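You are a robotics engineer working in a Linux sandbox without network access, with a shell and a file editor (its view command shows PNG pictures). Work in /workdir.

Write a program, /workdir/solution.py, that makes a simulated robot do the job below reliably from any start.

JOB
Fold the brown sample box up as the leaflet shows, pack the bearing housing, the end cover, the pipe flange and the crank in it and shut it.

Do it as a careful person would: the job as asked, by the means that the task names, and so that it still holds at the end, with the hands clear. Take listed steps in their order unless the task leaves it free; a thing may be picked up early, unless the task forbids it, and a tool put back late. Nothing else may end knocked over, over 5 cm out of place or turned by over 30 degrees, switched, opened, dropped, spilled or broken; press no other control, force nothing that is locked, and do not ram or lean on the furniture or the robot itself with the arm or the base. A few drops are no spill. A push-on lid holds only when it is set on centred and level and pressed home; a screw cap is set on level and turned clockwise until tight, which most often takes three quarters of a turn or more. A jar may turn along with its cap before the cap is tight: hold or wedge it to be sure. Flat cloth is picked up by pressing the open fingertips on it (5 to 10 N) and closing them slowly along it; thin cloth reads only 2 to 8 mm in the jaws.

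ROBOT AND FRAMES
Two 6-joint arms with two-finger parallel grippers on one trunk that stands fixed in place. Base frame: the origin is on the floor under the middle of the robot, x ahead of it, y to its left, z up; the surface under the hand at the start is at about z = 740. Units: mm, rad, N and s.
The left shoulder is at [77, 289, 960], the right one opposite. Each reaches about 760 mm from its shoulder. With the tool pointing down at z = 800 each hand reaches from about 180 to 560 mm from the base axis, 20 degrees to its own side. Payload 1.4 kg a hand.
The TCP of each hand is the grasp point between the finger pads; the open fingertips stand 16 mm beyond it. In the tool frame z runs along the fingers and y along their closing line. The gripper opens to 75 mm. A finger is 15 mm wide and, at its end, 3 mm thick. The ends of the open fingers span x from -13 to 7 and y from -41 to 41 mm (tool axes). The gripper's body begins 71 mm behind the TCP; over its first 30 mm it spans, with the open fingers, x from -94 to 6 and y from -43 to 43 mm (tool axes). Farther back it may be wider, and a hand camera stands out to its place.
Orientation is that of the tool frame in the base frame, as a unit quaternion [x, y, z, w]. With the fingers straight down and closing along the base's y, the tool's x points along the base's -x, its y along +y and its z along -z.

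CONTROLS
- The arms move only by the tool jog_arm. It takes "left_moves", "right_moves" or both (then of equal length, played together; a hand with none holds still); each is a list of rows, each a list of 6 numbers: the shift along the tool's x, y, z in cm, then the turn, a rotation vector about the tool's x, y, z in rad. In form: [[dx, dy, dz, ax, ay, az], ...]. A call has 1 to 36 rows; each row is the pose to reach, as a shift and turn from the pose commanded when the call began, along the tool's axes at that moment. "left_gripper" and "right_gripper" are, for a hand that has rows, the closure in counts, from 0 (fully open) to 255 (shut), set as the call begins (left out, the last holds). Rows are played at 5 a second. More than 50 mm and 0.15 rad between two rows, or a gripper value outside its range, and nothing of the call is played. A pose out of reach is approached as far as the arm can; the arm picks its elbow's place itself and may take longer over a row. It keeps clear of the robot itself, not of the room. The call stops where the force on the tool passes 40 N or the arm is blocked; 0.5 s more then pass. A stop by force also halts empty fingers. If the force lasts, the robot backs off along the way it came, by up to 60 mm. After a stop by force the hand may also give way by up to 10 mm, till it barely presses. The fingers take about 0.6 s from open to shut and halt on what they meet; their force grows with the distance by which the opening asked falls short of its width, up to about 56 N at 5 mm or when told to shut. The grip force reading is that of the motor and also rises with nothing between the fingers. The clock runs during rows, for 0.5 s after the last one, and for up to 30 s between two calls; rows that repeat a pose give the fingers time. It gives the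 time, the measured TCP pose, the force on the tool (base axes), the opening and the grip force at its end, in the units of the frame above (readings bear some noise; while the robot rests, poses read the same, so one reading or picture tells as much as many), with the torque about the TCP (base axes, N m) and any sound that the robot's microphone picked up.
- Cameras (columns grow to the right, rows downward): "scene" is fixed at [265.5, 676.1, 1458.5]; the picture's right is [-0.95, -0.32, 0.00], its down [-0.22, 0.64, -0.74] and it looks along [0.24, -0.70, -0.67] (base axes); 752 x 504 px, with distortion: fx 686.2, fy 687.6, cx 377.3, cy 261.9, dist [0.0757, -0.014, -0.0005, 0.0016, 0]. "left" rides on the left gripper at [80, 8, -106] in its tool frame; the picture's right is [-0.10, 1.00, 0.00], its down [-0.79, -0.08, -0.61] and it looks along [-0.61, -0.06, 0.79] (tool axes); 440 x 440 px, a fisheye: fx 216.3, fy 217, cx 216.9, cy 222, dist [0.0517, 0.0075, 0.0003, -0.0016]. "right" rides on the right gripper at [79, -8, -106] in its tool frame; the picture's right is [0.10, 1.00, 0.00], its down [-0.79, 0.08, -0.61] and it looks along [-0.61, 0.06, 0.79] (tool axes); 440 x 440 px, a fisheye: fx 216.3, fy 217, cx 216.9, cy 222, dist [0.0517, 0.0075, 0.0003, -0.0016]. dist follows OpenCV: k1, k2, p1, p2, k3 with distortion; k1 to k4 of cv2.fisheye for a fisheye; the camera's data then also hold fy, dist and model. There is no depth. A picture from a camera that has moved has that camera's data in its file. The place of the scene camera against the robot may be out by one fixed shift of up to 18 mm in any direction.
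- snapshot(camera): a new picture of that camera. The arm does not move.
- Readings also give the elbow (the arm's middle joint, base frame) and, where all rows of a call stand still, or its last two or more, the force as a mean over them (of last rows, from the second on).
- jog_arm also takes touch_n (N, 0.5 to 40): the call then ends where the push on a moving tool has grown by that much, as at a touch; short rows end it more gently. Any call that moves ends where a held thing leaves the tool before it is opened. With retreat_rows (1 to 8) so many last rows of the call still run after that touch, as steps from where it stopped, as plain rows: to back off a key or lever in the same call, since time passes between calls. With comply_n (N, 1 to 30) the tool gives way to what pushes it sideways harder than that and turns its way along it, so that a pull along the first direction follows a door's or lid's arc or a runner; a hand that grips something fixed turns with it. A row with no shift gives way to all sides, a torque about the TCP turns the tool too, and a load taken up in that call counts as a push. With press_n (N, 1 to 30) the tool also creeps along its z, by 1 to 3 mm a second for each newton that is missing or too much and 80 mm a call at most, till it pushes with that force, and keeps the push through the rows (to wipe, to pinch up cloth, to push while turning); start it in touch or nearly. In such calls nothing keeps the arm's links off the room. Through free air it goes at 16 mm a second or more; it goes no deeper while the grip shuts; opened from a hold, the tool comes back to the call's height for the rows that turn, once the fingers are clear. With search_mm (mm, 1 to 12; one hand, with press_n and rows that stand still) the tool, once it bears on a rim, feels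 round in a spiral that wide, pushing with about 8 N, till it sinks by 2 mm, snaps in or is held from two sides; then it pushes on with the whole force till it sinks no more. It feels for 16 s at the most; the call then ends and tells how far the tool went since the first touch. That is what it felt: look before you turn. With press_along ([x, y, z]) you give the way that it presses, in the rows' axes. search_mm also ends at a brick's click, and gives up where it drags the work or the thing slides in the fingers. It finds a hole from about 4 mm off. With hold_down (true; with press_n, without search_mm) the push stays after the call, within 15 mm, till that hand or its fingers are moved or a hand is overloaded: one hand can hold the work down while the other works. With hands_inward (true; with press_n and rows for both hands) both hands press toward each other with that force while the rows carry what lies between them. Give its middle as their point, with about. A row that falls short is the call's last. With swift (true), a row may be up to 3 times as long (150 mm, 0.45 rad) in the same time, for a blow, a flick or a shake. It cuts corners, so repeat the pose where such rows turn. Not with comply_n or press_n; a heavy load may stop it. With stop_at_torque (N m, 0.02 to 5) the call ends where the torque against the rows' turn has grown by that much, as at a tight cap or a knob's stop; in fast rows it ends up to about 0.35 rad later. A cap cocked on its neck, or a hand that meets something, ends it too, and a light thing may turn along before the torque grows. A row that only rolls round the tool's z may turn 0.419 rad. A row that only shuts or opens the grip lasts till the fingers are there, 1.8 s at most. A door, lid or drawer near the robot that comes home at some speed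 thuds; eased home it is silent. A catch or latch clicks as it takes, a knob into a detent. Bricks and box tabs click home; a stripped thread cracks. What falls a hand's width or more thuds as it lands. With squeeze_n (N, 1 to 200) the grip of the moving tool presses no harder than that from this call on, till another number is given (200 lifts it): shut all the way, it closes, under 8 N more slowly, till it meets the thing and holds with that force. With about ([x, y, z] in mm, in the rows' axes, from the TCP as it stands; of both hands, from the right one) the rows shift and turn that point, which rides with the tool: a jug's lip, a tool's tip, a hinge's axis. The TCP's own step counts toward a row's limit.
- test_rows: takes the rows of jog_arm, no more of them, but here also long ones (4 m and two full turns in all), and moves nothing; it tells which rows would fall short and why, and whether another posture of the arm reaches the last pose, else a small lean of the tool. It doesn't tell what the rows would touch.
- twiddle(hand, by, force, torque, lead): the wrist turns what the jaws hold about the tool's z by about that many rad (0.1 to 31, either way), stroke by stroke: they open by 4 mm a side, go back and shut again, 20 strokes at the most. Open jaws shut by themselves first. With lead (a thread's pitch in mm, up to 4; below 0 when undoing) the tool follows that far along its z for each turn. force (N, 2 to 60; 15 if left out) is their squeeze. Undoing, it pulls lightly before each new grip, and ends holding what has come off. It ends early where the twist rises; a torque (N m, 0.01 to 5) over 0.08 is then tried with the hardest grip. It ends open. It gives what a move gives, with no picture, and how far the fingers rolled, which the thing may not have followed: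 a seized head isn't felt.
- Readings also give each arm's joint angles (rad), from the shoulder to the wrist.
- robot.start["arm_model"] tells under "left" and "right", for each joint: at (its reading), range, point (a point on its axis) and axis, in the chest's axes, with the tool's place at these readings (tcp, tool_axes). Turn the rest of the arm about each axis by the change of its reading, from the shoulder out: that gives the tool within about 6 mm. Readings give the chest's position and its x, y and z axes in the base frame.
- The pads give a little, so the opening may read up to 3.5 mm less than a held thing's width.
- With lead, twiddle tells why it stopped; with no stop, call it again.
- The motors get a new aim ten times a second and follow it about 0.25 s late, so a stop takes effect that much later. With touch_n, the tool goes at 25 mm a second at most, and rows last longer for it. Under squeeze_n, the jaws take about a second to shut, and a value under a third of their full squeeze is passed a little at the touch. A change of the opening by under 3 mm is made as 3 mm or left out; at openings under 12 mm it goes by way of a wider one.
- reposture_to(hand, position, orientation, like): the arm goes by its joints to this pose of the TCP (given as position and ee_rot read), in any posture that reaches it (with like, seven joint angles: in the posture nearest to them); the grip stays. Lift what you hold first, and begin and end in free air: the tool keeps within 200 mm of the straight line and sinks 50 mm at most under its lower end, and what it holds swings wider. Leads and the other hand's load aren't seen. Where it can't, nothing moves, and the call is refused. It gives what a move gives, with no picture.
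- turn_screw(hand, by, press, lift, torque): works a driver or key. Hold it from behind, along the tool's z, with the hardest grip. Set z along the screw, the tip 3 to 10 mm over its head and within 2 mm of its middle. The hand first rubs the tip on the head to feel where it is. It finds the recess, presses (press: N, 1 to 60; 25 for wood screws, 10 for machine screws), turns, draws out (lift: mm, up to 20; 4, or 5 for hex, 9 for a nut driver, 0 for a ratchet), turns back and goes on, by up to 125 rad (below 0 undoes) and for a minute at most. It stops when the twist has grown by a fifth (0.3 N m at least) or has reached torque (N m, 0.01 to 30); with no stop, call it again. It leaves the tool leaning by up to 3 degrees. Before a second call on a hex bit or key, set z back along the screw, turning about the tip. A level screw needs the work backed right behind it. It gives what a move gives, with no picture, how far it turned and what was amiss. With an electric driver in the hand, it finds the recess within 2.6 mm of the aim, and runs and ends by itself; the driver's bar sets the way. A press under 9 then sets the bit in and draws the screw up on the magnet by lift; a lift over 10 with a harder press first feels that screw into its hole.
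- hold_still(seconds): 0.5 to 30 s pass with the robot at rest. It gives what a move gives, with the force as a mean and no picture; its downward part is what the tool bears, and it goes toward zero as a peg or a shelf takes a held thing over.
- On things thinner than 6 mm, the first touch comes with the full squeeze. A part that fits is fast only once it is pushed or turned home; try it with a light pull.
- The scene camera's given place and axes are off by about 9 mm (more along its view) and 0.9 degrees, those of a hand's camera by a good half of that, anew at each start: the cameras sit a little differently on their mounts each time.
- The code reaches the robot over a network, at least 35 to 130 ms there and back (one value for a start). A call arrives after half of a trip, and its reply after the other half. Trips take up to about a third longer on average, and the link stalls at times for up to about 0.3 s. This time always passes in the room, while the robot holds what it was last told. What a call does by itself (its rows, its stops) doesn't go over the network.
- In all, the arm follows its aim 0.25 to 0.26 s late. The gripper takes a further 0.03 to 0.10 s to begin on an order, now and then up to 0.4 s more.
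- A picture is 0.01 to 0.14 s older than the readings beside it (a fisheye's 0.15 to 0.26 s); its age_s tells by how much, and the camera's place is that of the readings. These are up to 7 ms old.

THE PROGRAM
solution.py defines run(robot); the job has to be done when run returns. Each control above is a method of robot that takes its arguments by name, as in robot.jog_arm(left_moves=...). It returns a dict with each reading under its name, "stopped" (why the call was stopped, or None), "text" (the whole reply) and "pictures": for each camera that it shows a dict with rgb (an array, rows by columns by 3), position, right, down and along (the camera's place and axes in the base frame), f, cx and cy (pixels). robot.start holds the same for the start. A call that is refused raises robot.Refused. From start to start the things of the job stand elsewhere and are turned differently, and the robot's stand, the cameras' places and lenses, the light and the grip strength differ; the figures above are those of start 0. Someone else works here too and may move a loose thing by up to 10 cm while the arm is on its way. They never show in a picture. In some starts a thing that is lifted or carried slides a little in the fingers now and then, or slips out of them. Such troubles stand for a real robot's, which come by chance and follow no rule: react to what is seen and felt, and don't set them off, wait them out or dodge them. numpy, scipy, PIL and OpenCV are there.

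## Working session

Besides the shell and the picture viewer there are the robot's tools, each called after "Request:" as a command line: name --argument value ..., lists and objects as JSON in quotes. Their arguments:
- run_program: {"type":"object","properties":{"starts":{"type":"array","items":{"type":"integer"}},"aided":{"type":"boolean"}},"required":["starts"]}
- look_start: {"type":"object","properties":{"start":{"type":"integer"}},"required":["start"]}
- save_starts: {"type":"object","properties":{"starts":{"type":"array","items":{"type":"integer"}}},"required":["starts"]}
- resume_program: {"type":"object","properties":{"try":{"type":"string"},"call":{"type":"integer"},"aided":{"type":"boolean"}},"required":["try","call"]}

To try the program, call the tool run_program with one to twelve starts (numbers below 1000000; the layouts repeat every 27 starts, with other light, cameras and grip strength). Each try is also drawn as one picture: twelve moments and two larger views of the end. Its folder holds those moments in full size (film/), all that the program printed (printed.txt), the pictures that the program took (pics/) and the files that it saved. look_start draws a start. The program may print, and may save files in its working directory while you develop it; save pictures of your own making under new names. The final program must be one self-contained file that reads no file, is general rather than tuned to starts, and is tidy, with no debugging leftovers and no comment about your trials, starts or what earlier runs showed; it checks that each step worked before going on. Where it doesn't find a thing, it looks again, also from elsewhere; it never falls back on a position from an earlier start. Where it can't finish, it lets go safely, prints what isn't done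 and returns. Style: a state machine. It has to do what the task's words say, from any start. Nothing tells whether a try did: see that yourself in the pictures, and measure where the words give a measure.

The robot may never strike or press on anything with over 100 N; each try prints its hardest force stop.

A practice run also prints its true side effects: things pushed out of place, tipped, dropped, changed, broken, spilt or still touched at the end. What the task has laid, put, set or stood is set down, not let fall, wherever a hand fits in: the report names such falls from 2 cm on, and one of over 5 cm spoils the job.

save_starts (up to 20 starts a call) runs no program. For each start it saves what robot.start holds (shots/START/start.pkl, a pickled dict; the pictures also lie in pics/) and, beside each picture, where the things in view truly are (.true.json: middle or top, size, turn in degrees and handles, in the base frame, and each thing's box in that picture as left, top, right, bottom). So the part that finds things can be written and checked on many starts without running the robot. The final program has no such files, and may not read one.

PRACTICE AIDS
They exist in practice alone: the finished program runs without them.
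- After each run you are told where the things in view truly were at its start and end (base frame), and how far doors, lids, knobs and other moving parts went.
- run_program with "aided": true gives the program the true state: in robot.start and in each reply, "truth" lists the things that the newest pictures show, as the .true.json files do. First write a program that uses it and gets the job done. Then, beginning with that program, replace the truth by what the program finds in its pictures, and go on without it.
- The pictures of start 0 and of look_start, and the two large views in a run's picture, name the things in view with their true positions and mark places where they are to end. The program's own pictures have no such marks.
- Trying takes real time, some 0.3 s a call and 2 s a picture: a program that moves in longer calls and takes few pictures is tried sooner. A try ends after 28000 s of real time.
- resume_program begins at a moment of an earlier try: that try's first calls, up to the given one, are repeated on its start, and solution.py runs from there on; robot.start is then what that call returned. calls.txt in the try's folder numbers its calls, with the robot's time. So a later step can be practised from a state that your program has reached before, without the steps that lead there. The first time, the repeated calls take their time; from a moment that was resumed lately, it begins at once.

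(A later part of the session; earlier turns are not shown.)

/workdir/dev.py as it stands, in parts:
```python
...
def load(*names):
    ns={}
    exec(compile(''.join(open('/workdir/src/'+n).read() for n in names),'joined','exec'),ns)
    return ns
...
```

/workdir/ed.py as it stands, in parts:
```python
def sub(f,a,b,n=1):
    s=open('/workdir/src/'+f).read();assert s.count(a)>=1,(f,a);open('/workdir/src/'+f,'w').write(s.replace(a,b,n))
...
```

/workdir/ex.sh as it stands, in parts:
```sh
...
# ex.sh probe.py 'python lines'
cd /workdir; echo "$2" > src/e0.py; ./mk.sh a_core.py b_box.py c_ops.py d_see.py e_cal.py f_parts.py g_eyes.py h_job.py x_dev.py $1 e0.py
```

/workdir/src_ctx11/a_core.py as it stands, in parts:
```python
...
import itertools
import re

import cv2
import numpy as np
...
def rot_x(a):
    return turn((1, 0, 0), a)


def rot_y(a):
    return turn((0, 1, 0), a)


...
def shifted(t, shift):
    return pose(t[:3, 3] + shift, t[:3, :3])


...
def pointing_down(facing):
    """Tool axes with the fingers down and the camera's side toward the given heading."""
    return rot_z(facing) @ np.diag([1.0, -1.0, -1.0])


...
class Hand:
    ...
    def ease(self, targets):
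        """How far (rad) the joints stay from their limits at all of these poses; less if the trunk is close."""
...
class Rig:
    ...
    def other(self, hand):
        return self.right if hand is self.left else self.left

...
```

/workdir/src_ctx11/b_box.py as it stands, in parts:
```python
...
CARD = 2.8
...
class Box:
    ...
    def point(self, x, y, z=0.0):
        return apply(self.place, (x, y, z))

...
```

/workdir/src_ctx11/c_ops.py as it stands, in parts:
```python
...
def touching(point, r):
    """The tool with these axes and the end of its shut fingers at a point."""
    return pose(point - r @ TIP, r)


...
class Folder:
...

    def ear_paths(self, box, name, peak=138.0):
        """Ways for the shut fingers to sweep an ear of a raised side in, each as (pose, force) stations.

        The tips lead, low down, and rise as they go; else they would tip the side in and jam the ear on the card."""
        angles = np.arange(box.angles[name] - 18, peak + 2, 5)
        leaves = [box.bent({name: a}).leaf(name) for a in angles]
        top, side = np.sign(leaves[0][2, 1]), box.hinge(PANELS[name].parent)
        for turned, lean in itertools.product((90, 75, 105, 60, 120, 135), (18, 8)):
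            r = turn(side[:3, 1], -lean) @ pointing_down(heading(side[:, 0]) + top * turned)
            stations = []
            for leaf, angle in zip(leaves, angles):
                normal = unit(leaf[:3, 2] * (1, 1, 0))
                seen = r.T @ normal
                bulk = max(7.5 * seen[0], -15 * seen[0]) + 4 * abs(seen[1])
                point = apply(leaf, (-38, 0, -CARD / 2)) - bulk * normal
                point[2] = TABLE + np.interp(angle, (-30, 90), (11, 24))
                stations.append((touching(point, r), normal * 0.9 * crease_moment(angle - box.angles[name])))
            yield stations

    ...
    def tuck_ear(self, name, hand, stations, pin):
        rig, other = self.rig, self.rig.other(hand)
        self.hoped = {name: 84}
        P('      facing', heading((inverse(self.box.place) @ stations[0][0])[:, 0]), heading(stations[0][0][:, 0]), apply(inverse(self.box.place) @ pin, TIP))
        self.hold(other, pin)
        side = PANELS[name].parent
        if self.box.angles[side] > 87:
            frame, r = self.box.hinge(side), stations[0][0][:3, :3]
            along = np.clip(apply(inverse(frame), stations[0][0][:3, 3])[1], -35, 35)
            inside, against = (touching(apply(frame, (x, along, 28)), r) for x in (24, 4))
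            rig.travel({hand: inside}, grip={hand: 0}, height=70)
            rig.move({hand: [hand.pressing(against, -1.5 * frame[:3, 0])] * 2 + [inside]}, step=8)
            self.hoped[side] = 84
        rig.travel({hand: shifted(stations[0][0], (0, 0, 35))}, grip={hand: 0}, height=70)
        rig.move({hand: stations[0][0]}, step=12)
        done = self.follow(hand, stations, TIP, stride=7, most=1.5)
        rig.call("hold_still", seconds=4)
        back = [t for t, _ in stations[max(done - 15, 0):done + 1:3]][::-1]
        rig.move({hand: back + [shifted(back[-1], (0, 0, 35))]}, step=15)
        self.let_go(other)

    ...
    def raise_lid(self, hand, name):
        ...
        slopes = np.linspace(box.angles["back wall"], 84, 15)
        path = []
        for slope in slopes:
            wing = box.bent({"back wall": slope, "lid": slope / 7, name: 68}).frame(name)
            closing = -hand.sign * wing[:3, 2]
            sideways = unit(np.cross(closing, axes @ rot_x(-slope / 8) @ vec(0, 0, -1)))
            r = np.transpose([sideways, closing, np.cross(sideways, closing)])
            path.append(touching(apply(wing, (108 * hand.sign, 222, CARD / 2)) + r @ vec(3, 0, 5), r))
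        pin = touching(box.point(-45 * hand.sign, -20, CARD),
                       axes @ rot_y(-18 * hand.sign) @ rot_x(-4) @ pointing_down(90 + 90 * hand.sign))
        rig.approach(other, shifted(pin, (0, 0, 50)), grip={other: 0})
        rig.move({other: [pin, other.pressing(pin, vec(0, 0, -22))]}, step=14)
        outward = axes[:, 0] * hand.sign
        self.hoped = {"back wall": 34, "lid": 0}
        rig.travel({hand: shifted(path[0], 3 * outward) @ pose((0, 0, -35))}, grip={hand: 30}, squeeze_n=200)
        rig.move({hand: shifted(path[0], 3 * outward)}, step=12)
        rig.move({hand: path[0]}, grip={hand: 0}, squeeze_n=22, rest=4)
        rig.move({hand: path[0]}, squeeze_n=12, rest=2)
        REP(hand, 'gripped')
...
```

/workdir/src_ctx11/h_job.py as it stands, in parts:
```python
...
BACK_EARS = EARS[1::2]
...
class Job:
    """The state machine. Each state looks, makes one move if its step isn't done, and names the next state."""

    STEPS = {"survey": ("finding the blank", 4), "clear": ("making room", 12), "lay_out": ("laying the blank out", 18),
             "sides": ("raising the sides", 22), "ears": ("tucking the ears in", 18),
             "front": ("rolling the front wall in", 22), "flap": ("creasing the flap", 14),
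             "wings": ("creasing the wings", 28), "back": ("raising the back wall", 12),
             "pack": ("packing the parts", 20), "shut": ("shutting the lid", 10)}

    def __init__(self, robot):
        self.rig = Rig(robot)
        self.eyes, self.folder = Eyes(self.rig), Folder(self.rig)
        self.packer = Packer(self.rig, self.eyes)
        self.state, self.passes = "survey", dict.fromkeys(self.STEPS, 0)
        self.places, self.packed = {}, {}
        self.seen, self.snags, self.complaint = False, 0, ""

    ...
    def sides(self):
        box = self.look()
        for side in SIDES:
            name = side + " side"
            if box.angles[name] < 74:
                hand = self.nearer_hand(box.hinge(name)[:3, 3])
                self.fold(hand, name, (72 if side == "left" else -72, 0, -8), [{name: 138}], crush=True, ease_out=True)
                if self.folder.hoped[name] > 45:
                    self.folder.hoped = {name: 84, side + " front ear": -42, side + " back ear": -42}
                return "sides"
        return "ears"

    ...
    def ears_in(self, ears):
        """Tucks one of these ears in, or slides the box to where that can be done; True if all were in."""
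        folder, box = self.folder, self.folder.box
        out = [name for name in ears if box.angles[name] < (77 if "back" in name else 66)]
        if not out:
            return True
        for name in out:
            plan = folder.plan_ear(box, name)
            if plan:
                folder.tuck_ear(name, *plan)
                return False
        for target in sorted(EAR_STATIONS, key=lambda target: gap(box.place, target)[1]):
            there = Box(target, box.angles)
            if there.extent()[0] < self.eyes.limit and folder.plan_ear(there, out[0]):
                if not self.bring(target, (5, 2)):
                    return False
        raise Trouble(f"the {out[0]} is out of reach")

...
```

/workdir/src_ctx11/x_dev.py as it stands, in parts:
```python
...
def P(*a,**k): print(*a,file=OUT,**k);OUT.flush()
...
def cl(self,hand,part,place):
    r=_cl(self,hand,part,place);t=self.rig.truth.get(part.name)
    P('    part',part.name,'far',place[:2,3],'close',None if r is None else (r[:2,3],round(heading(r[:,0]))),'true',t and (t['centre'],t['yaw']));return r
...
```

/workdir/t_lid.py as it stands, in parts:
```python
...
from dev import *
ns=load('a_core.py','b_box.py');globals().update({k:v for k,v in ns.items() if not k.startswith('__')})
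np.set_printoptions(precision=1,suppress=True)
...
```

```bash
cd /workdir; cp -r src src_076; for d in runs/076*; do echo "$(basename $d) $(grep -h '^END' $d/dbg.txt|cut -c1-70) clicks $(grep -c 'SOUND.*click' $d/dbg.txt) tabs $(grep -c ' tabs ' $d/dbg.txt) $(grep -h 'SOUND' $d/dbg.txt | grep -v click | cut -c1-60|tr '\n' ' ')"; done; grep -v "measure\|OFF\|shut [0-9]\|lag \[" runs/076_start73/dbg.txt | sed -n '/ sides #1$/,$p' | grep -v "touched\|pinched\|rolled" | sed -E 's/ +/ /g; s/\[ /[/g' | cut -c1-100 | head -75
```

```text
076_start58 END None [1, 6, 6, 6, 7, 6, 4, 9, 8, 6, 3] calls 820 clock 1429.0 real clicks 1 tabs 0 
076_start61 END None [2, 6, 2, 6, 8, 6, 4, 9, 4, 8, 3] calls 812 clock 1377.0 real clicks 1 tabs 0 
076_start68 END None [1, 5, 3, 5, 16, 6, 4, 8, 2, 7, 3] calls 806 clock 1400.1 rea clicks 1 tabs 0 
076_start71 END None [1, 4, 2, 7, 6, 5, 4, 11, 2, 6, 3] calls 679 clock 1137.8 rea clicks 1 tabs 0 
076_start72 END None [1, 5, 3, 6, 7, 6, 4, 9, 2, 6, 3] calls 670 clock 1143.0 real clicks 1 tabs 0 
076_start73 END ears [1, 7, 2, 6, 19, 0, 0, 0, 0, 0, 0] calls 506 clock 1011.4 rea clicks 0 tabs 0 
076_start74 END None [1, 4, 3, 6, 7, 6, 4, 9, 2, 7, 3] calls 679 clock 1156.5 real clicks 1 tabs 0 
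076_start75 END None [1, 4, 5, 5, 9, 6, 4, 9, 2, 6, 3] calls 722 clock 1306.2 real clicks 1 tabs 0 
076_start76 END None [1, 4, 3, 5, 7, 6, 3, 10, 5, 6, 3] calls 686 clock 1217.8 rea clicks 1 tabs 0 
076_start77 END None [1, 5, 2, 5, 7, 7, 3, 9, 2, 6, 3] calls 652 clock 1113.4 real clicks 1 tabs 0 
076_start79 END None [1, 4, 2, 6, 8, 6, 4, 9, 5, 6, 3] calls 698 clock 1202.9 real clicks 1 tabs 0 
076_start80 END None [1, 4, 2, 5, 7, 6, 4, 9, 2, 6, 3] calls 638 clock 1101.4 real clicks 1 tabs 0 
167 t=261 sides #1
 seen (437,12,96.5) 
 true (437,12,96.5) 
 > lift right left side
180 t=282 sides #2
 seen (439,9,96.2) LS2
 true (439,9,96.2) LS3
 > lift right left side
193 t=302 sides #3
 seen (439,7,96.3) LS16
 true (440,6,96.3) LS16
 > sweep right left side
 207 r follow 41/41 extra -0.1 [-74.2 1.7 20.5] F [4.1 0.2 -4.6] w 23.9
 212 r peak [157.] [-67.7 2.8 7.7] F [7.7 0.3 -22.6] w 23.7
215 t=339 sides #4
 seen (437,8,96.4) LS83 LF-43 LB-44
 true (439,7,96.2) LS82 LF-43 LB-43
 > lift left right side
234 t=368 sides #5
 seen (438,8,96.7) LS83 RS15 LF-43 LB-44
 true (439,6,96.7) LS82 RS16 LF-43 LB-43
 > sweep left right side
 250 l follow 40/41 extra 1.9 [82.5 3.2 16.7] F [-6.4 -0. -5.8] w 24.2
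 256 l peak [157.] [80. 3.5 8.3] F [-9.9 -0. -26.9] w 24.4
259 t=408 sides #6
 seen (434,8,96.9) LS83 RS78 LF-43 RF3 LB-44 RB-5
 true (440,5,96.5) LS83 RS67 LF-42 LB-43
263 t=411 ears #1
 > tuck_ear right front ear left
 facing 90.00000000000001 -173.08930500625684 [-70. 0. 2.8]
 271 l follow 30/31 extra -1.0 [70.5 -53.6 19.7] F [0. 1.2 0. ] w 0.0
274 t=436 ears #2
 seen (436,5,96.6) LS84 RS77 LF-42 RF88 LB-44
 true (439,5,96.7) LS83 RS74 LF-42 RF92 LB-43
 > tuck_ear right back ear left
 facing -61.22913127001423 35.35567516425703 [-70. 0. 2.8]
 287 l follow 31/31 extra -0.9 [73. 54.1 23.2] F [0.3 -0.2 -0.2] w 0.0
290 t=470 ears #3
 seen (437,6,96.7) LS84 RS79 LF-43 RF89 LB-44 RB88
 true (439,5,96.7) LS83 RS79 LF-42 RF92 LB-43 RB77
 carry left 13
300 t=493 ears #4
 seen (420,4,91.1) LS84 RS82 LF-42 RF89 LB-44 RB76
 true (422,2,91.1) LS83 RS84 LF-42 RF92 LB-43 RB77
 > tuck_ear left front ear right
 facing 75.70333449508891 166.7748598336864 [70. -0. 2.8]
 314 r follow 39/39 extra -1.1 [-70.7 -54.9 22.7] F [0. 0.8 -0.2] w 0.0
317 t=522 ears #5
 seen (419,3,91.2) LS87 RS80 LF82 RF87 LB-45 RB75
 true (422,2,90.9) LS88 RS76 LF86 RF92 LB-43 RB77
 > tuck_ear left back ear right
 facing -134.71983967766576 -43.55900268367572 [70. -0. 2.8]
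 333 r follow 40/40 extra -1.1 [-68.4 51.8 24.9] F [-0.5 -0.5 -0.9] w 0.0
336 t=560 ears #6
 seen (421,3,91.1) LS86 RS79 LF82 RF87 LB75 RB75
 true (422,2,91.1) LS86 RS76 LF86 RF92 LB76 RB77
 > tuck_ear left back ear right
 facing -133.5630005995731 -42.455963408779404 [70. -0. 2.8]
 346 r follow 15/16 extra -0.9 [-66.1 56. 23.4] F [-0.2 -0.2 -0.5] w 0.0
349 t=593 ears #7
 seen (422,3,91.1) LS86 RS79 LF81 RF87 LB78 RB74
 true (422,2,91.1) LS86 RS76 LF86 RF92 LB79 RB77
 > tuck_ear right back ear left
 facing -60.24203470107573 30.857115737965078 [-70. -0. 2.8]
 359 l follow 15/16 extra -0.8 [70.4 57.3 22.7] F [0.2 -0.2 -0.3] w 0.0
362 t=627 ears #8
 seen (420,3,91.1) LS86 RS79 LF82 RF87 LB79 RB75
 true (422,2,91.1) LS86 RS76 LF86 RF92 LB79 RB77
 > tuck_ear right back ear left
 facing -60.242034701075745 30.85171714997522 [-70. -0. 2.8]
 372 l follow 15/16 extra -0.7 [70. 57.4 23. ] F [0.1 -0.4 -0.7] w 0.0
375 t=661 ears #9
 seen (420,2,91.0) LS87 RS79 LF81 RF87 LB79 RB75
 true (422,2,91.1) LS86 RS76 LF86 RF92 LB79 RB77
 > tuck_ear right back ear left
```

```bash
cd /workdir; cat > cl.sh <<'E'
#!/bin/bash
# cl.sh run state : one line per pass
f=$(ls -d /workdir/runs/$1*|head -1)/dbg.txt
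grep -v "measure\|OFF\|shut [0-9]\|lag \[\|touched\|pinched\|rolled\|follow\|gripped\|pulled\|lowered\|facing" $f | awk -v s=" $2 #" '/ #[0-9]+$/{on=index($0,s)>0; if(on)printf "\n"} on{printf "%s |",$0}' | sed -E 's/ +/ /g; s/\[ /[/g; s/t=[0-9]+ [a-z_]+ //; s/true \([^)]*\)/true/; s/\| \|/|/g' | sed -E "s/ (${3:-XX})[-0-9]+//g" | cut -c1-${4:-230}; echo
E
chmod +x cl.sh; ./cl.sh 076_start68 ears; ./cl.sh 076_start58 back 'LF|RF|F|T|I|FL|LS|RS'; ./cl.sh 076_start61 back 'LF|RF|F|T|I|FL|LS|RS'; ./cl.sh 076_start79 back 'LF|RF|F|T|I|FL|LS|RS'
```

```text
236 #1 | > tuck_ear left back ear left |
249 #2 | seen (371,-5,-93.0) LS85 RS82 LF-44 RF-41 LB75 RB-42 | true LS84 RS81 LF-43 RF-40 LB78 RB-42 | > tuck_ear left back ear left |
262 #3 | seen (369,-6,-92.7) LS84 RS82 LF-44 RF-39 LB76 RB-41 | true LS84 RS81 LF-43 RF-38 LB78 RB-42 | > tuck_ear left back ear left |
275 #4 | seen (370,-7,-92.7) LS84 RS82 LF-43 RF-38 LB76 RB-40 | true LS84 RS81 LF-43 RF-37 LB79 RB-40 | > tuck_ear left back ear left |
288 #5 | seen (369,-8,-92.7) LS84 RS81 LF-44 RF-37 LB76 RB-39 | true LS83 RS81 LF-43 RF-36 LB80 RB-39 | > tuck_ear left back ear left |
301 #6 | seen (368,-10,-92.4) LS83 RS81 LF-44 RF-36 LB76 RB-37 | true LS82 RS80 LF-43 RF-35 LB80 RB-38 | > tuck_ear left back ear left |
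314 #7 | seen (368,-11,-92.4) LS83 RS81 LF-44 RF-36 LB77 RB-37 | true LS82 RS80 LF-43 RF-34 LB80 RB-37 | > tuck_ear right back ear right |
331 #8 | seen (369,-11,-92.6) LS83 RS85 LF-44 RF-36 LB76 RB90 | true LS82 RS86 LF-43 RF-34 LB80 RB92 | > tuck_ear left back ear left |
344 #9 | seen (366,-12,-92.0) LS83 RS82 LF-44 RF-34 LB78 RB90 | true LS82 RS80 LF-43 RF-33 LB80 RB92 | carry left 13 |
354 #10 | seen (412,-7,-90.6) LS83 RS82 LF-43 RF-34 LB75 RB89 | true LS83 RS80 LF-43 RF-34 LB80 RB92 | > tuck_ear left front ear left |
371 #11 | seen (413,-9,-90.8) LS89 RS81 LF84 RF-34 LB79 RB90 | true LS91 RS80 LF85 RF-34 LB80 RB92 | > tuck_ear right front ear right |
388 #12 | seen (411,-7,-90.6) LS91 RS87 LF81 RF82 LB74 RB90 | true LS91 RS88 LF85 RF84 LB80 RB92 | > tuck_ear left back ear left |
403 #13 | seen (411,-8,-90.7) LS86 RS82 LF80 RF78 LB76 RB90 | true LS84 RS80 LF85 RF84 LB80 RB92 | > tuck_ear left back ear left |
416 #14 | seen (411,-7,-90.5) LS85 RS81 LF82 RF82 LB76 RB91 | true LS84 RS79 LF85 RF84 LB81 RB92 | > tuck_ear left back ear left |
429 #15 | seen (411,-7,-90.6) LS85 RS81 LF80 RF80 LB79 RB90 | true LS84 RS79 LF85 RF84 LB81 RB92 | carry right 13 |
439 #16 | seen (383,-102,-1.2) LS85 RS90 LF84 RF83 LB79 RB92 | true LS84 RS92 LF85 RF84 LB81 RB92 |


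622 #1 | carry left 13 |
628 #2 | seen (420,1,90.1) LB92 RB74 LW55 RW50 | true LB88 RB80 LW57 RW52 | > tuck_ear right back ear left |
643 #3 | seen (420,1,90.3) LB92 RB70 LW55 RW50 | true LB88 RB80 LW56 RW52 | > tuck_ear right back ear left |
659 #4 | seen (421,0,90.2) LB92 RB64 LW55 RW50 | true LB88 RB86 LW56 RW52 | > tuck_ear right back ear left |
675 #5 | seen (421,0,90.1) LB92 RB64 LW55 RW50 | true LB88 RB86 LW56 RW52 | > tuck_ear right back ear left |
691 #6 | seen (421,0,90.1) LB92 RB71 LW55 RW50 | true LB88 RB86 LW56 RW52 | carry left 13 |
701 #7 | seen (535,-14,85.1) LB92 RB71 LW55 RW50 | true LB88 RB86 LW56 RW52 | > raise_lid left right wing |
717 #8 | seen (539,-17,84.9) LB92 RB71 B35 LW55 RW50 | true LB88 RB86 B35 LW56 RW53 |


631 #1 | > raise_lid left right wing | TROUBLE back the right hand can't get to [555. -68. 808.] |
635 #2 | seen (540,-16,83.9) LB93 RB95 LW50 RW51 | true LB91 RB94 LW50 RW52 | > raise_lid left right wing | TROUBLE back the right hand can't get to [554. -68. 808.] | seen (538,-16,83.8) LB93 RB95 LW50 RW51 | true (541,-17,83.8) 
653 #3 | seen (530,-16,84.0) LB93 RB95 LW50 RW51 | true LB91 RB94 LW50 RW52 | > raise_lid left right wing |
669 #4 | seen (532,-17,83.9) LB93 RB95 B35 LW50 RW51 | true LB90 RB94 B35 LW50 RW52 |


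548 #1 | carry left 13 |
554 #2 | seen (418,3,89.7) LB76 RB96 LW57 RW51 | true LB92 RB90 LW55 RW53 | > tuck_ear left back ear right |
569 #3 | seen (418,2,89.6) LB93 RB96 LW57 RW51 | true LB93 RB90 LW55 RW53 | carry left 13 |
579 #4 | seen (534,-16,84.1) LB93 RB96 LW57 RW51 | true LB93 RB90 LW55 RW53 | > raise_lid left right wing |
595 #5 | seen (535,-15,84.0) LB93 RB96 B34 LW57 RW51 | true LB93 RB90 B35 LW55 RW53 |
```

```bash
cd /workdir; cat > /tmp/ed2.py <<'E'
from ed import *
sub('c_ops.py','def ear_paths(self, box, name, peak=138.0):','def ear_paths(self, box, name):')
sub('c_ops.py','''        angles = np.arange(box.angles[name] - 18, peak + 2, 5)
''','''        peak = 138 + 8 * ("back" in name) + 10 * (box.angles[name] > 55)
        angles = np.arange(peak, box.angles[name] - 21, -5)[::-1]
''')
sub('c_ops.py','self.hoped = {name: 84}\n        P(','self.hoped = {name: 87}\n        P(')
sub('c_ops.py','''        pin = touching(box.point(-45 * hand.sign, -20, CARD),
                       axes @ rot_y(-18 * hand.sign) @ rot_x(-4) @ pointing_down(90 + 90 * hand.sign))
''','''        leaning = axes @ rot_y(-18 * hand.sign) @ rot_x(-4) @ pointing_down(90 + 90 * hand.sign)
        pin = max((touching(box.point(-45 * hand.sign, y, CARD), leaning) for y in (-20, -10, 0, 10)),
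                  key=lambda t: min(other.ease([shifted(t, (0, 0, 50))]), 0.06))
''')
sub('h_job.py','''        out = [name for name in ears if box.angles[name] < (77 if "back" in name else 66)]
''','''        allowed = 2 if self.state == "ears" else 1
        out = [name for name in ears if box.angles[name] < (
            55 if self.tucks[self.state, name] >= allowed else 78 if name in BACK_EARS else 66)]
''')
sub('h_job.py','''                folder.tuck_ear(name, *plan)
''','''                folder.tuck_ear(name, *plan)
                self.tucks[self.state, name] += 1
''')
sub('h_job.py','self.places, self.packed = {}, {}','self.places, self.packed, self.tucks = {}, {}, Counter()')
sub('a_core.py','import re\n','import re\nfrom collections import Counter\n')
sub('h_job.py','''            if box.angles[name] < 74:
''','''            crushed = min(box.angles[side + " front ear"], box.angles[side + " back ear"]) < -20
            if box.angles[name] < 74 or not crushed and self.passes["sides"] < 14:
''')
sub('h_job.py','"ears": ("tucking the ears in", 18)','"ears": ("tucking the ears in", 24)')
E
PYTHONPATH=/workdir python3 /tmp/ed2.py; cat src/d_see.py | sed -n 1,283p
```

```text
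# ---------------------------------------------------------------- seeing the box

NAMES = list(PANELS)
CELL = 4.0                                          # of the map that pictures are laid out on
MAP_X, MAP_Y = np.meshgrid(np.arange(0, 960, CELL), np.arange(-640, 640, CELL))
MAP_CORNER = vec(MAP_X[0, 0], MAP_Y[0, 0])


def sample(image, pixels):
    pixels = np.asarray(pixels, np.float32)
    rows = pixels.reshape(len(pixels), -1, 2)
    return cv2.remap(image, rows, None, cv2.INTER_LINEAR, borderMode=cv2.BORDER_REPLICATE).reshape(pixels.shape[:-1])


def border_points(outline, spacing):
    """Points along a polygon's sides, with the outward normal at each."""
    points, normals = [], []
    winding = np.sign(cv2.contourArea(np.float32(outline), oriented=True))
    for a, b in zip(outline, np.roll(outline, -1, axis=0)):
        length = np.linalg.norm(b - a)
        if length > 9:
            way = (b - a) / length
            for s in np.linspace(3, length - 3, max(2, int(length / spacing))):
                points.append(a + s * way)
                normals.append(winding * vec(way[1], -way[0]))
    return np.array(points), np.array(normals)


def blank_raster():
    """Which panel lies at each half millimetre of the flat blank."""
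    raster = np.full((1000, 600), -1, np.int16)
    for index, panel in enumerate(PANELS.values()):
        cv2.fillPoly(raster, [np.int32((panel.outline + RASTER_ORIGIN) * 2)], index)
    return raster


RASTER_ORIGIN = vec(150, 180)
RASTER = blank_raster()
BORDERS = {name: border_points(panel.outline, 5.0) for name, panel in PANELS.items()}


class View:
    """A picture from a hand's camera, taken with the fingers shut."""

    def __init__(self, picture, hand):
        self.hand, self.q, self.travel = hand, hand.q.copy(), hand.travel.copy()
        axes = orthonormal(np.transpose([picture["right"], picture["down"], picture["along"]]))
        self.seat = inverse(hand.reading) @ pose(picture["position"], axes)
        self.focal, self.centre = vec(picture["f"], picture["fy"]), vec(picture["cx"], picture["cy"])
        self.bearings = np.linspace(0, 1.4, 300)
        self.radii = self.bearings * np.polyval([*picture["dist"][::-1], 1], self.bearings ** 2)
        rgb = cv2.GaussianBlur(np.float32(picture["rgb"]), (0, 0), 0.7)
        self.valid = self.clear_pixels(rgb.shape[:2])
        red, blue = rgb[..., 0], rgb[..., 2]
        grey = np.percentile(((red + 1) / (blue + 1))[self.valid > 0], 20)
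        self.brown = red - grey * blue
        self.card = np.clip((self.brown / (red + grey * blue + 15) - 0.08) / 0.1, 0, 1)
        self.light = np.log(rgb.mean(axis=2) + 8)
        self.settle()

    def settle(self):
        """Puts the camera where the arm's calibration has it."""
        hand = self.hand
        self.camera = hand.true_pose(self.q + hand.backlash * self.travel) @ hand.mount @ self.seat

    def clear_pixels(self, shape):
        """One where neither the gripper nor the lens's rim is in the way."""
        valid = cv2.circle(np.zeros(shape, np.float32), (shape[1] // 2, shape[0] // 2), 233, 1, -1)
        corners = [(x, side * y, z) for side in (1, -1) for x, y, z in ((10, 7, 19), (8, 31, -62), (-60, 45, -62))]
        hull = np.int32(self.project(corners, self.seat))
        cv2.fillConvexPoly(valid, cv2.convexHull(hull), 0)
        valid[hull[1, 1] + 16:] = valid[0] = valid[:, 0] = valid[:, -1] = 0
        return valid

    def project(self, points, camera=None):
        local = apply(inverse(self.camera if camera is None else camera), points)
        off_axis = np.linalg.norm(local[..., :2], axis=-1) + 1e-9
        radius = np.interp(np.arctan2(off_axis, local[..., 2]), self.bearings, self.radii)
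        return local[..., :2] * (radius / off_axis)[..., None] * self.focal + self.centre

    def rays(self, pixels):
        flat = (pixels - self.centre) / self.focal
        radius = np.linalg.norm(flat, axis=-1, keepdims=True) + 1e-9
        bearing = np.interp(radius, self.radii, self.bearings)
        return np.concatenate([flat / radius * np.sin(bearing), np.cos(bearing)], axis=-1) @ self.camera[:3, :3].T

    def mapped(self, image, height=0.0):
        """An image of this view laid out on the map, as if all of it were that high above the table."""
        return sample(image, self.project(np.dstack([MAP_X, MAP_Y, np.full_like(MAP_X, TABLE + height)])))


def ranges(frame, index, eye, rays):
    """How far each ray goes before it meets one panel."""
    local = inverse(frame)
    eye, rays = apply(local, eye), rays @ local[:3, :3].T
    reach = (CARD * (eye[2] > CARD / 2) - eye[2]) / (rays[:, 2] + 1e-12)
    cells = np.clip((eye[:2] + reach[:, None] * rays[:, :2] + RASTER_ORIGIN) * 2, 0, (599, 999)).astype(int)
    return np.where((RASTER[cells[:, 1], cells[:, 0]] == index) & (reach > 0), reach, np.inf)


def nearest(reaches):
    """The panel that each ray meets first, or -1."""
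    return np.where(np.isfinite(reaches.min(axis=0)), reaches.argmin(axis=0), -1)


def cast(frames, eye, rays):
    return np.array([ranges(frame, index, eye, rays) for index, frame in enumerate(frames)])


def locate(box, views, turns, reach):
    """Turns and shifts the box to where it covers most of the brown and least of the rest."""
    maps = [view.mapped((2 * view.card - 1) * view.valid) for view in views]
    half = 90
    near = np.hypot(MAP_X - box.place[0, 3], MAP_Y - box.place[1, 3]) <= reach
    found = []
    for angle in turns:
        turned = Box(box.place @ pose(rotation=rot_z(angle)), box.angles)
        corners = [turned.corners(name) for name in PANELS]
        score = 0
        for view, brown in zip(views, maps):
            eye, shadow = view.camera[:3, 3], np.zeros((2 * half + 1, 2 * half + 1), np.float32)
            for points in corners:
                fallen = eye + (points - eye) * (eye[2] - TABLE) / np.maximum(eye[2] - points[:, 2:], 30)
                cv2.fillPoly(shadow, [np.int32(((fallen - box.place[:3, 3])[:, :2] / CELL + half) * 8)], 1, shift=3)
            score = score + cv2.filter2D(brown, -1, shadow, borderType=cv2.BORDER_CONSTANT)
        best = np.unravel_index(np.where(near, score, -np.inf).argmax(), near.shape)
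        found.append((score[best], pose((MAP_X[best], MAP_Y[best], TABLE), turned.place[:3, :3])))
    return Box(max(found, key=lambda entry: entry[0])[1], box.angles)


class Shading:
    """Tells how badly a box explains what is brown in the pictures and how that is shaded."""

    def __init__(self, box, views):
        self.views, self.cache = [], {}
        for view in views:
            pixels = np.argwhere(view.valid[::2, ::2] > 0)[:, ::-1] * 2
            rays, eye = view.rays(pixels), view.camera[:3, 3]
            low, high = (apply(inverse(box.place), eye + rays * (TABLE + z - eye[2]) / rays[:, 2:]) for z in (0, 100))
            near = (rays[:, 2] < 0) & np.any([np.all(np.abs(p[:, :2] - (0, 65)) < (165, 255), axis=1)
                                              for p in (low, high)], axis=0)
            column, row = pixels[near].T
            self.views.append((eye, rays[near], view.card[row, column], view.light[row, column]))

    def cost(self, box):
        for index, name in enumerate(NAMES):
            frame = box.frame(name)
            if index not in self.cache or not np.array_equal(frame, self.cache[index][0]):
                self.cache[index] = frame, [ranges(frame, index, eye, rays) for eye, rays, _, _ in self.views]
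        total = 0.0
        for i, (_, _, card, light) in enumerate(self.views):
            label = nearest(np.array([self.cache[index][1][i] for index in range(len(NAMES))])) + 1
            mean = np.bincount(label, card * light) / (np.bincount(label, card) + 1e-6)
            uneven = np.minimum(((light - mean[label]) / 0.35) ** 2, 0.8)
            total += np.where(label > 0, 1 - card + 0.3 * card * uneven, card).sum()
        return total

    def scan(self, box, name, angles):
        return min((box.bent({name: angle}) for angle in angles), key=self.cost)


def match_edges(box, view, window):
    """Looks for the box's edges within so many pixels of where they are expected.

    Returns the panel, the point and the plane that it is seen in for each match, and how many were expected."""
    eye, frames = view.camera[:3, 3], [box.frame(name) for name in NAMES]
    owner, points, outward, faces = [], [], [], []
    for index, (frame, (flat, normals)) in enumerate(zip(frames, BORDERS.values())):
        inner = apply(inverse(frame), eye)[2] > CARD / 2
        owner += [index] * len(flat)
        points.append(apply(frame, np.insert(flat, 2, CARD * inner, axis=1)))
        outward.append(normals @ frame[:3, :2].T)
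        faces.append(frame[:3, 2] * (1 if inner else -1))
    owner, points, outward, faces = np.array(owner), np.vstack(points), np.vstack(outward), np.array(faces)
    tangents, pixels = np.cross(faces[owner], outward), view.project(points)
    normals = unit(view.project(points + tangents) - pixels + 1e-9)[:, ::-1] * (1, -1)
    normals *= np.sign(((view.project(points + outward) - pixels) * normals).sum(axis=1))[:, None]
    inside, beyond = (cast(frames, eye, view.rays(pixels + s * normals)) for s in (-3, 3))
    behind = nearest(beyond)
    open_air = behind < 0
    stands_out = (((faces[owner] * faces[behind]).sum(axis=1) < 0.85)
                  & (beyond.min(axis=0) > np.linalg.norm(points - eye, axis=1) - 8))
    cut_shows = open_air & (((eye - points) * outward).sum(axis=1) > 0)
    points = points - CARD * faces[owner] * cut_shows[:, None]
    pixels, steps = view.project(points), np.arange(-window - 3, window + 3.1, 0.5)
    lines = pixels[:, None] + steps[:, None] * normals[:, None]
    usable = (nearest(inside) == owner) & (open_air | stands_out) & (sample(view.valid, lines).min(axis=1) > 0.99)
    if not usable.any():
        return owner[usable], points[usable], points[usable], 0
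    owner, points, tangents, pixels, normals, lines, open_air, behind = (
        v[usable] for v in (owner, points, tangents, pixels, normals, lines, open_air, behind))
    brown, light, card = (sample(image, lines) for image in (view.brown, view.light, view.card))
    darker, lit = light[:, 4:-8] - light[:, 8:-4], (faces[owner, 2] - faces[behind, 2])[:, None]
    crease = np.where(np.abs(lit) > 0.35, darker * np.sign(lit), np.abs(darker)) / 0.07 * card[:, 12:] * card[:, :-12]
    outline = (brown[:, 4:-8] - brown[:, 8:-4]) / 4 * card[:, :-12] * (card[:, 12:] < 0.5)
    strength = np.where(open_air[:, None], outline, crease)
    rows, best = np.arange(len(owner)), (strength * (1 - 0.4 * (steps[6:-6] / window) ** 2)).argmax(axis=1)
    best = np.clip(best, 1, strength.shape[1] - 2)
    before, peak, after = (strength[rows, best + k] for k in (-1, 0, 1))
    offset = steps[6 + best] + 0.25 * np.clip((after - before) / np.maximum(2 * peak - before - after, 1e-6), -2, 2)
    planes = unit(np.cross(view.rays(pixels + offset[:, None] * normals), tangents))
    found = peak > 1
    return owner[found], points[found], planes[found], len(owner)


def align(box, views, doubts, wobble, windows):
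    """Fits the box's place, the creases in doubt (by so many degrees) and the cameras to the edges seen.

    Wobble is how far (mm, degrees) a camera may be off. Returns the box and the share of edges that fit."""
    names = list(doubts)
    spread = np.r_[20, 20, 10, list(doubts.values()), np.tile(np.repeat(wobble, 3), len(views))]
    moved, share = np.zeros(len(spread)), 0.0
    carried = np.array([[name in lineage(panel) for name in names] for panel in NAMES], float)
    for window in windows:
        slopes, errors, expected = [], [], 0
        for i, view in enumerate(views):
            owner, points, planes, count = match_edges(box, view, window)
            sight = points - view.camera[:3, 3]
            planes = planes * view.focal[0] / np.linalg.norm(sight, axis=1, keepdims=True)
            slope = np.zeros((len(points), len(spread)))
            slope[:, :2] = planes[:, :2]
            slope[:, 2] = np.radians(np.cross(points - box.place[:3, 3], planes)[:, 2])
            for k, name in enumerate(names):
                hinge = box.hinge(name)
                slope[:, 3 + k] = np.radians(np.cross(points - hinge[:3, 3], planes) @ hinge[:3, 1]) * carried[owner, k]
            first = 3 + len(names) + 6 * i
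            slope[:, first:first + 6] = -np.c_[planes, np.radians(np.cross(sight, planes))]
            slopes.append(slope)
            errors.append((planes * sight).sum(axis=1))
            expected += count
        slopes, errors, step = np.vstack(slopes), np.concatenate(errors), np.zeros(len(spread))
        for scale in np.geomspace(window, window / 5, 6):
            weighted = slopes.T * 0.3 / (1 + ((errors + slopes @ step) / scale) ** 2) ** 2
            step = -np.linalg.solve(weighted @ slopes + np.diag(spread ** -2.0), weighted @ errors + moved / spread ** 2)
        moved += step
        share = (np.abs(errors + slopes @ step) < 1.5).sum() / max(expected, 100)
        box = Box(pose(box.place[:3, 3] + (*step[:2], 0), rot_z(step[2]) @ box.place[:3, :3]),
                  box.angles | {name: box.angles[name] + step[3 + k] for k, name in enumerate(names)})
        for view, change in zip(views, step[3 + len(names):].reshape(-1, 6)):
            view.camera = pose(view.camera[:3, 3] + change[:3], exp_rot(np.radians(change[3:])) @ view.camera[:3, :3])
    return box, share


def measure(box, hoped, views, wide):
    """The box in these views, and the share of its edges that fit. A wide search also finds it far from its place."""
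    guesses = [box.bent(hoped), box] if hoped else [box]
    rough = locate(guesses[0], views, *((range(-90, 91, 6), 300) if wide else (range(-8, 9, 4), 60)))
    placed = []
    for guess in guesses + [rough]:
        for view in views:
            view.settle()
        placed.append((*align(guess, views, {}, WOBBLE, (10, 6, 4)), [view.camera for view in views]))
    best, _, cameras = max(placed, key=lambda entry: entry[1])
    for view, camera in zip(views, cameras):
        view.camera = camera
    shading, scanned = Shading(best, views), []
    most = {name: max(angle + (8 if "ear" in name else 20), 45, box.angles[name]) for name, angle in hoped.items()}
    for guess in guesses:
        guess = Box(best.place, guess.angles)
        for name in hoped:
            guess = shading.scan(guess, name, np.arange(-60 if "ear" in name else 0, most[name], 5))
        for name in hoped:
            guess = shading.scan(guess, name, np.minimum(guess.angles[name] + np.arange(-10, 11, 2), most[name]))
        scanned.append(guess)
    best = min(scanned, key=shading.cost)
    doubts = {name: 3.0 for name in ("left side", "right side") if best.angles[name]} | dict.fromkeys(hoped, 8.0)
    return align(best, views, doubts, WOBBLE, (5, 4, 3, 3))


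def free_depth(views):
    """The x at which something white, such as the leaflet, begins beyond the box."""
    white, seen = np.zeros_like(MAP_X), np.zeros_like(MAP_X)
    lane = (np.abs(MAP_Y) < 280) & (MAP_X > 480)
    for view in views:
        valid, light = view.mapped(view.valid) > 0.99, view.mapped(view.light)
        table = valid & (view.mapped(view.card) < 0.5) & (np.abs(MAP_Y) < 400) & (np.abs(MAP_X - 450) < 110)
        if table.sum() > 500:
            white += valid & (light > np.median(light[table]) + 0.4) & (view.mapped(view.card) < 0.5)
            seen += valid
    solid = ndimage.binary_opening(lane & (white > 0.6 * seen) & (seen > 1), np.ones((15, 5)))
    return float(MAP_X[solid].min(initial=800))
```

```bash
cd /workdir; cat src/g_eyes.py; cat mk.sh
```

```text
# ---------------------------------------------------------------- looking

WOBBLE = (1.5, 0.3)                                 # what a calibrated camera may still be off (mm, degrees)
UNCALIBRATED = (15.0, 5.0)
# Where the left hand looks over the table from: its fingertips (x, y, height) and its camera's heading.
OUTLOOKS = ((330, 170, 170, 170), (330, 340, 170, 180), (440, 250, 150, 120), (260, 240, 170, 205), (440, 300, 150, 230))


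class Eyes:
    """Takes the hands' cameras to where they see a thing, and tells what they saw."""

    def __init__(self, rig):
        self.rig = rig
        self.sightings, self.touches, self.latest, self.limit = [], [], [], None

    def snap(self, *hands):
        """A view from each of these hands, once the arms have come to rest."""
        self.rig.call("hold_still", seconds=0.8)
        return [View(self.rig.call("snapshot", camera=hand.name)["pictures"][hand.name], hand) for hand in hands]

    def views(self, stances):
        """Pictures from these poses, or from as near below them as the arms get."""
        targets = {}
        for hand, stance in stances.items():
            q = hand.above(shifted(stance, (0, 0, -50)), apply(stance, TIP)[2] - TABLE)
            if q is None:
                raise Trouble(f"the {hand.name} hand can't look from {stance[:3, 3].round()}")
            targets[hand] = hand.true_pose(q)
        self.rig.travel(targets, grip=dict.fromkeys(targets, 0), squeeze_n=200)
        return self.snap(*targets)

    def outlook(self, index):
        return self.views({hand: hand.stance(*OUTLOOKS[index]) for hand in self.rig.hands.values()})

    def find_blank(self):
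        """Roughly where the flat blank lies, before the arms are calibrated."""
        for index in range(len(OUTLOOKS)):
            views, found = self.outlook(index), []
            for first in (0, 180):
                for view in views:
                    view.settle()
                rough = locate(Box(pose((420, 0, TABLE))), views, range(first, first + 180, 6), 400)
                found.append(align(rough, views, {}, UNCALIBRATED, (20, 14, 9, 6, 4, 3, 3)))
            box, share = max(found, key=lambda entry: entry[1])
            if share > 0.75:
                return box
        raise Trouble("the flat blank isn't to be seen")

    def calibrate(self, box):
        """Learns how far the arms' readings are off, by looking at the blank from many poses."""
        rig, sightings = self.rig, []
        side = float(np.clip(box.point(0, 65)[1], -50, 50))
        for hand in rig.hands.values():
            for stance in CALIBRATION_POSES:
                target = shifted(hand.stance(*stance), (0, side, 0))
                if hand.ease([target]) > 0.05:
                    rig.approach(hand, target, clear_of=hand.stance(0, -90, 0))
                    view, = self.snap(hand)
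                    seen, share = align(locate(box, [view], range(-12, 13, 4), 150), [view], {}, UNCALIBRATED,
                                        (20, 14, 9, 6, 4, 3, 3))
                    if share > 0.75:
                        sightings.append((view, inverse(seen.place) @ view.camera))
            if sum(view.hand is hand for view, _ in sightings) < 5:
                raise Trouble(f"the {hand.name} camera got too few clear views of the blank")
        place, misfit = calibrate(sightings, [])
        P('   cal', len(sightings), misfit)
        if misfit > 4:
            raise Trouble("the views of the blank disagree")
        self.sightings, self.limit = sightings, free_depth([view for view, _ in sightings])
        return Box(place)

    def feel(self, box):
        """Learns how far down the fingertips are, by touching the blank with them."""
        rig = self.rig
        spots = [box.point(x, y, CARD) for x in (-70, 0, 70) for y in range(-130, 261, 30)]
        for hand in rig.hands.values():
            spots.sort(key=lambda point: np.hypot(point[0] - 385, point[1] - 80 * hand.sign))
            targets = (touching(spot, pointing_down(160 * hand.sign)) for spot in spots)
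            target = next((t for t in targets if hand.ease([t, shifted(t, (0, 0, 40))]) > 0.1), None)
            if target is not None:
                rig.approach(hand, shifted(target, (0, 0, 20)))
                rig.move({hand: [target, hand.pressing(target, vec(0, 0, -7))]}, step=8, rest=2)
                P('   touch', apply(hand.pose, TIP) - apply(target, TIP), hand.push())
                self.touches.append((hand, hand.q.copy()))
                rig.move({hand: shifted(target, (0, 0, 30))})
        calibrate(self.sightings, self.touches)
        P('   after', [apply(h.true_pose(q), TIP) for h, q in self.touches])

    def look(self, box, hoped, focus):
        """The box as it is now; hoped holds the angles that the last move should have left."""
        for attempt in range(3):
            x, y, _ = box.point(0, focus)
            x, y = np.clip(x, 310, 400) - 30 * attempt, np.clip(y, -130, 130)
            views = self.views({hand: hand.stance(x, hand.sign * y + 175 + 25 * attempt, 170, 172 - 20 * attempt)
                                for hand in self.rig.hands.values()})
            for wide in (False, True):
                seen, share = measure(box, hoped, views, wide)
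                if share > 0.55:
                    self.latest = views
                    return seen
        raise Trouble("the box isn't to be made out")

    def saw_metal(self, point):
        """Whether the last look at the box showed something other than card around a point in it."""
        ring = point + np.insert(circle(9), 2, 0, axis=1)
        P('    metal', [round(float(sample(v.valid * (1 - v.card), v.project(ring)).mean()), 2) for v in self.latest])
        return any(sample(view.valid * (1 - view.card), view.project(ring)).mean() > 0.6 for view in self.latest)

    def find_parts(self, wanted):
        """Looks over the table, from more and more places, till it has seen these parts."""
        found = []
        for index in range(len(OUTLOOKS)):
            for view in self.outlook(index):
                found += spot_parts(view)
            places = {part: place for part, place in identify(found, 0.65).items() if part in wanted}
            if len(places) == len(wanted):
                break
        return places

    def close_look(self, hand, part, place):
        """Where a part is, seen from just above where it was thought to be; None if it isn't near there."""
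        outward = unit((place[:3, 3] - hand.chain.shoulder) * (1, 1, 0))
        stances = [touching(place[:3, 3] - back * outward + (0, 0, 90), pointing_down(heading(-outward)) @ rot_y(-lean))
                   for back, lean in ((-25, 0), (10, 12), (30, 18), (60, 30), (100, 35), (150, 35))]
        stances += [touching(place[:3, 3] + (beyond, 0, 90), pointing_down(facing * hand.sign))
                    for beyond in (0, 40, 80, 120) for facing in (180, 135, 225, 100, 260)]
        stance = next((s for s in stances if hand.ease([s]) > 0.08 and clear_of_leaflet(s, self.limit)), None)
        if stance is None:
            raise Trouble(f"the {part.name} is out of reach")
        self.rig.approach(hand, stance, grip={hand: 0}, squeeze_n=200)
        found = spot_parts(*self.snap(hand))
        there = [entry for entry in found if gap(entry[2], place)[0] < 25]
        return (identify(there, 0.45) | identify(found, 0.62)).get(part)
#!/bin/bash
cd /workdir/src; cat "$@" > ../solution.py; python3 -m py_compile ../solution.py
```

```bash
cd /workdir; python3 t_curl.py 076 | cut -c1-170 | head -30; cat > t_jump.py <<'E'
# things that jumped between sightings
import pickle,glob,sys,numpy as np
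for d in sorted(sum((glob.glob(f'runs/{r}*') for r in sys.argv[1:]),[])):
    L=pickle.load(open(d+'/log.pkl','rb'));S=pickle.load(open(d+'/states.pkl','rb'));last={};out=[]
    for n,l in enumerate(L,1):
        for t in l['r'].get('truth',[]):
            nm=t['name']
            if nm.startswith('brown sample box '): continue
            c=np.array(t['centre'][:2],float)
            hands=[np.array(l['r'][h+'_position']) for h in('left','right') if h+'_position' in l['r']]
            near=min([np.linalg.norm(h[:2]-c)+(200 if h[2]>800 else 0) for h in hands] or [999])
            if nm in last and np.linalg.norm(c-last[nm][0])>20 and near>(260 if 'box' in nm else 25) and last[nm][1]>(260 if 'box' in nm else 25):
                out.append(f"{n}:{S[max(k for k in S if k<n)]['state']} {nm.split()[-1]} {np.linalg.norm(c-last[nm][0]):.0f}")
            last[nm]=(c,near)
    print(d[5:],out[:6])
E
python3 t_jump.py 076 073
```

```text
076 58 14/44 s12 n2 F7,5 | 24/48 s12 n3 F5,10 | 40/48 s38 n-2 F3,12
076 61 14/44 s18 n5 F6,5 | 36/48 s45 n-2 F3,10
076 68 15/46 s16 n3 F7,7 | 39/48 s16 n2 F4,10
076 71 
076 72 11/38 s16 n4 F6,4 | 24/46 s16 n3 F5,10 | 45/46 s16 n2 F2,11
076 74 12/40 s16 n4 F6,5 | 26/47 s17 n3 F4,11 | 48/47 s16 n2 F1,11
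076 75 16/44 s15 n2 F7,6 | 30/46 s42 n1 F4,11 | 51/46 s14 n1 F2,11
076 76 14/44 s17 n3 F7,6 | 30/47 s44 n2 F4,11 | 52/47 s15 n2 F1,11
076 77 14/44 s16 n4 F7,5 | 25/49 s15 n3 F4,11 | 42/49 s15 n1 F2,12
076 79 15/44 s16 n4 F6,5 | 32/47 s43 n2 F4,10 | 56/47 s15 n2 F0,11
076 80 11/39 s16 n3 F6,4 | 24/48 s17 n2 F5,10 | 44/48 s16 n1 F2,11
073_start54 ['114:clear flange 119', '125:clear crank 343', '673:pack flange 229']
073_start55 ['93:clear cover 339', '691:pack crank 271']
073_start57 ['78:clear crank 174', '616:pack crank 221']
073_start58 ['89:clear crank 146']
073_start59 []
073_start61 ['139:clear crank 95', '172:clear flange 258']
073_start62 ['78:clear housing 272', '97:clear cover 48', '671:pack housing 220']
073_start63 ['89:clear flange 271', '100:clear cover 315', '645:pack crank 59']
073_start65 ['97:clear housing 182', '108:clear cover 140', '636:pack housing 222', '651:pack cover 224']
073_start66 ['607:pack crank 82', '629:pack crank 145', '640:pack flange 48', '641:pack flange 30']
073_start67 ['115:clear crank 58', '116:clear crank 21', '673:pack crank 217']
073_start78 ['104:clear cover 243', '644:pack housing 217', '659:pack flange 231', '689:pack crank 244']
076_start58 ['78:clear crank 145', '85:clear cover 58', '106:clear housing 213', '740:pack crank 122', '754:pack housing 217']
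076_start61 ['142:clear crank 95', '153:clear cover 73', '182:clear flange 277', '691:pack crank 220', '706:pack housing 219', '732:pack flange 52']
076_start68 ['86:clear housing 260', '104:clear cover 22', '105:clear cover 64', '740:pack housing 226', '755:pack crank 227']
076_start71 ['86:clear crank 228', '643:pack crank 295']
076_start72 ['89:clear housing 186']
076_start73 ['78:clear housing 103']
076_start74 ['78:clear cover 185', '89:clear flange 99', '100:clear crank 239', '577:pack flange 227']
076_start75 ['86:clear cover 228', '97:clear housing 266']
076_start76 ['620:pack flange 223', '650:pack cover 231']
076_start77 []
076_start79 ['78:clear housing 189', '89:clear crank 262', '617:pack cover 198', '632:pack crank 229', '662:pack housing 301']
076_start80 ['78:clear housing 129', '572:pack flange 224']
```

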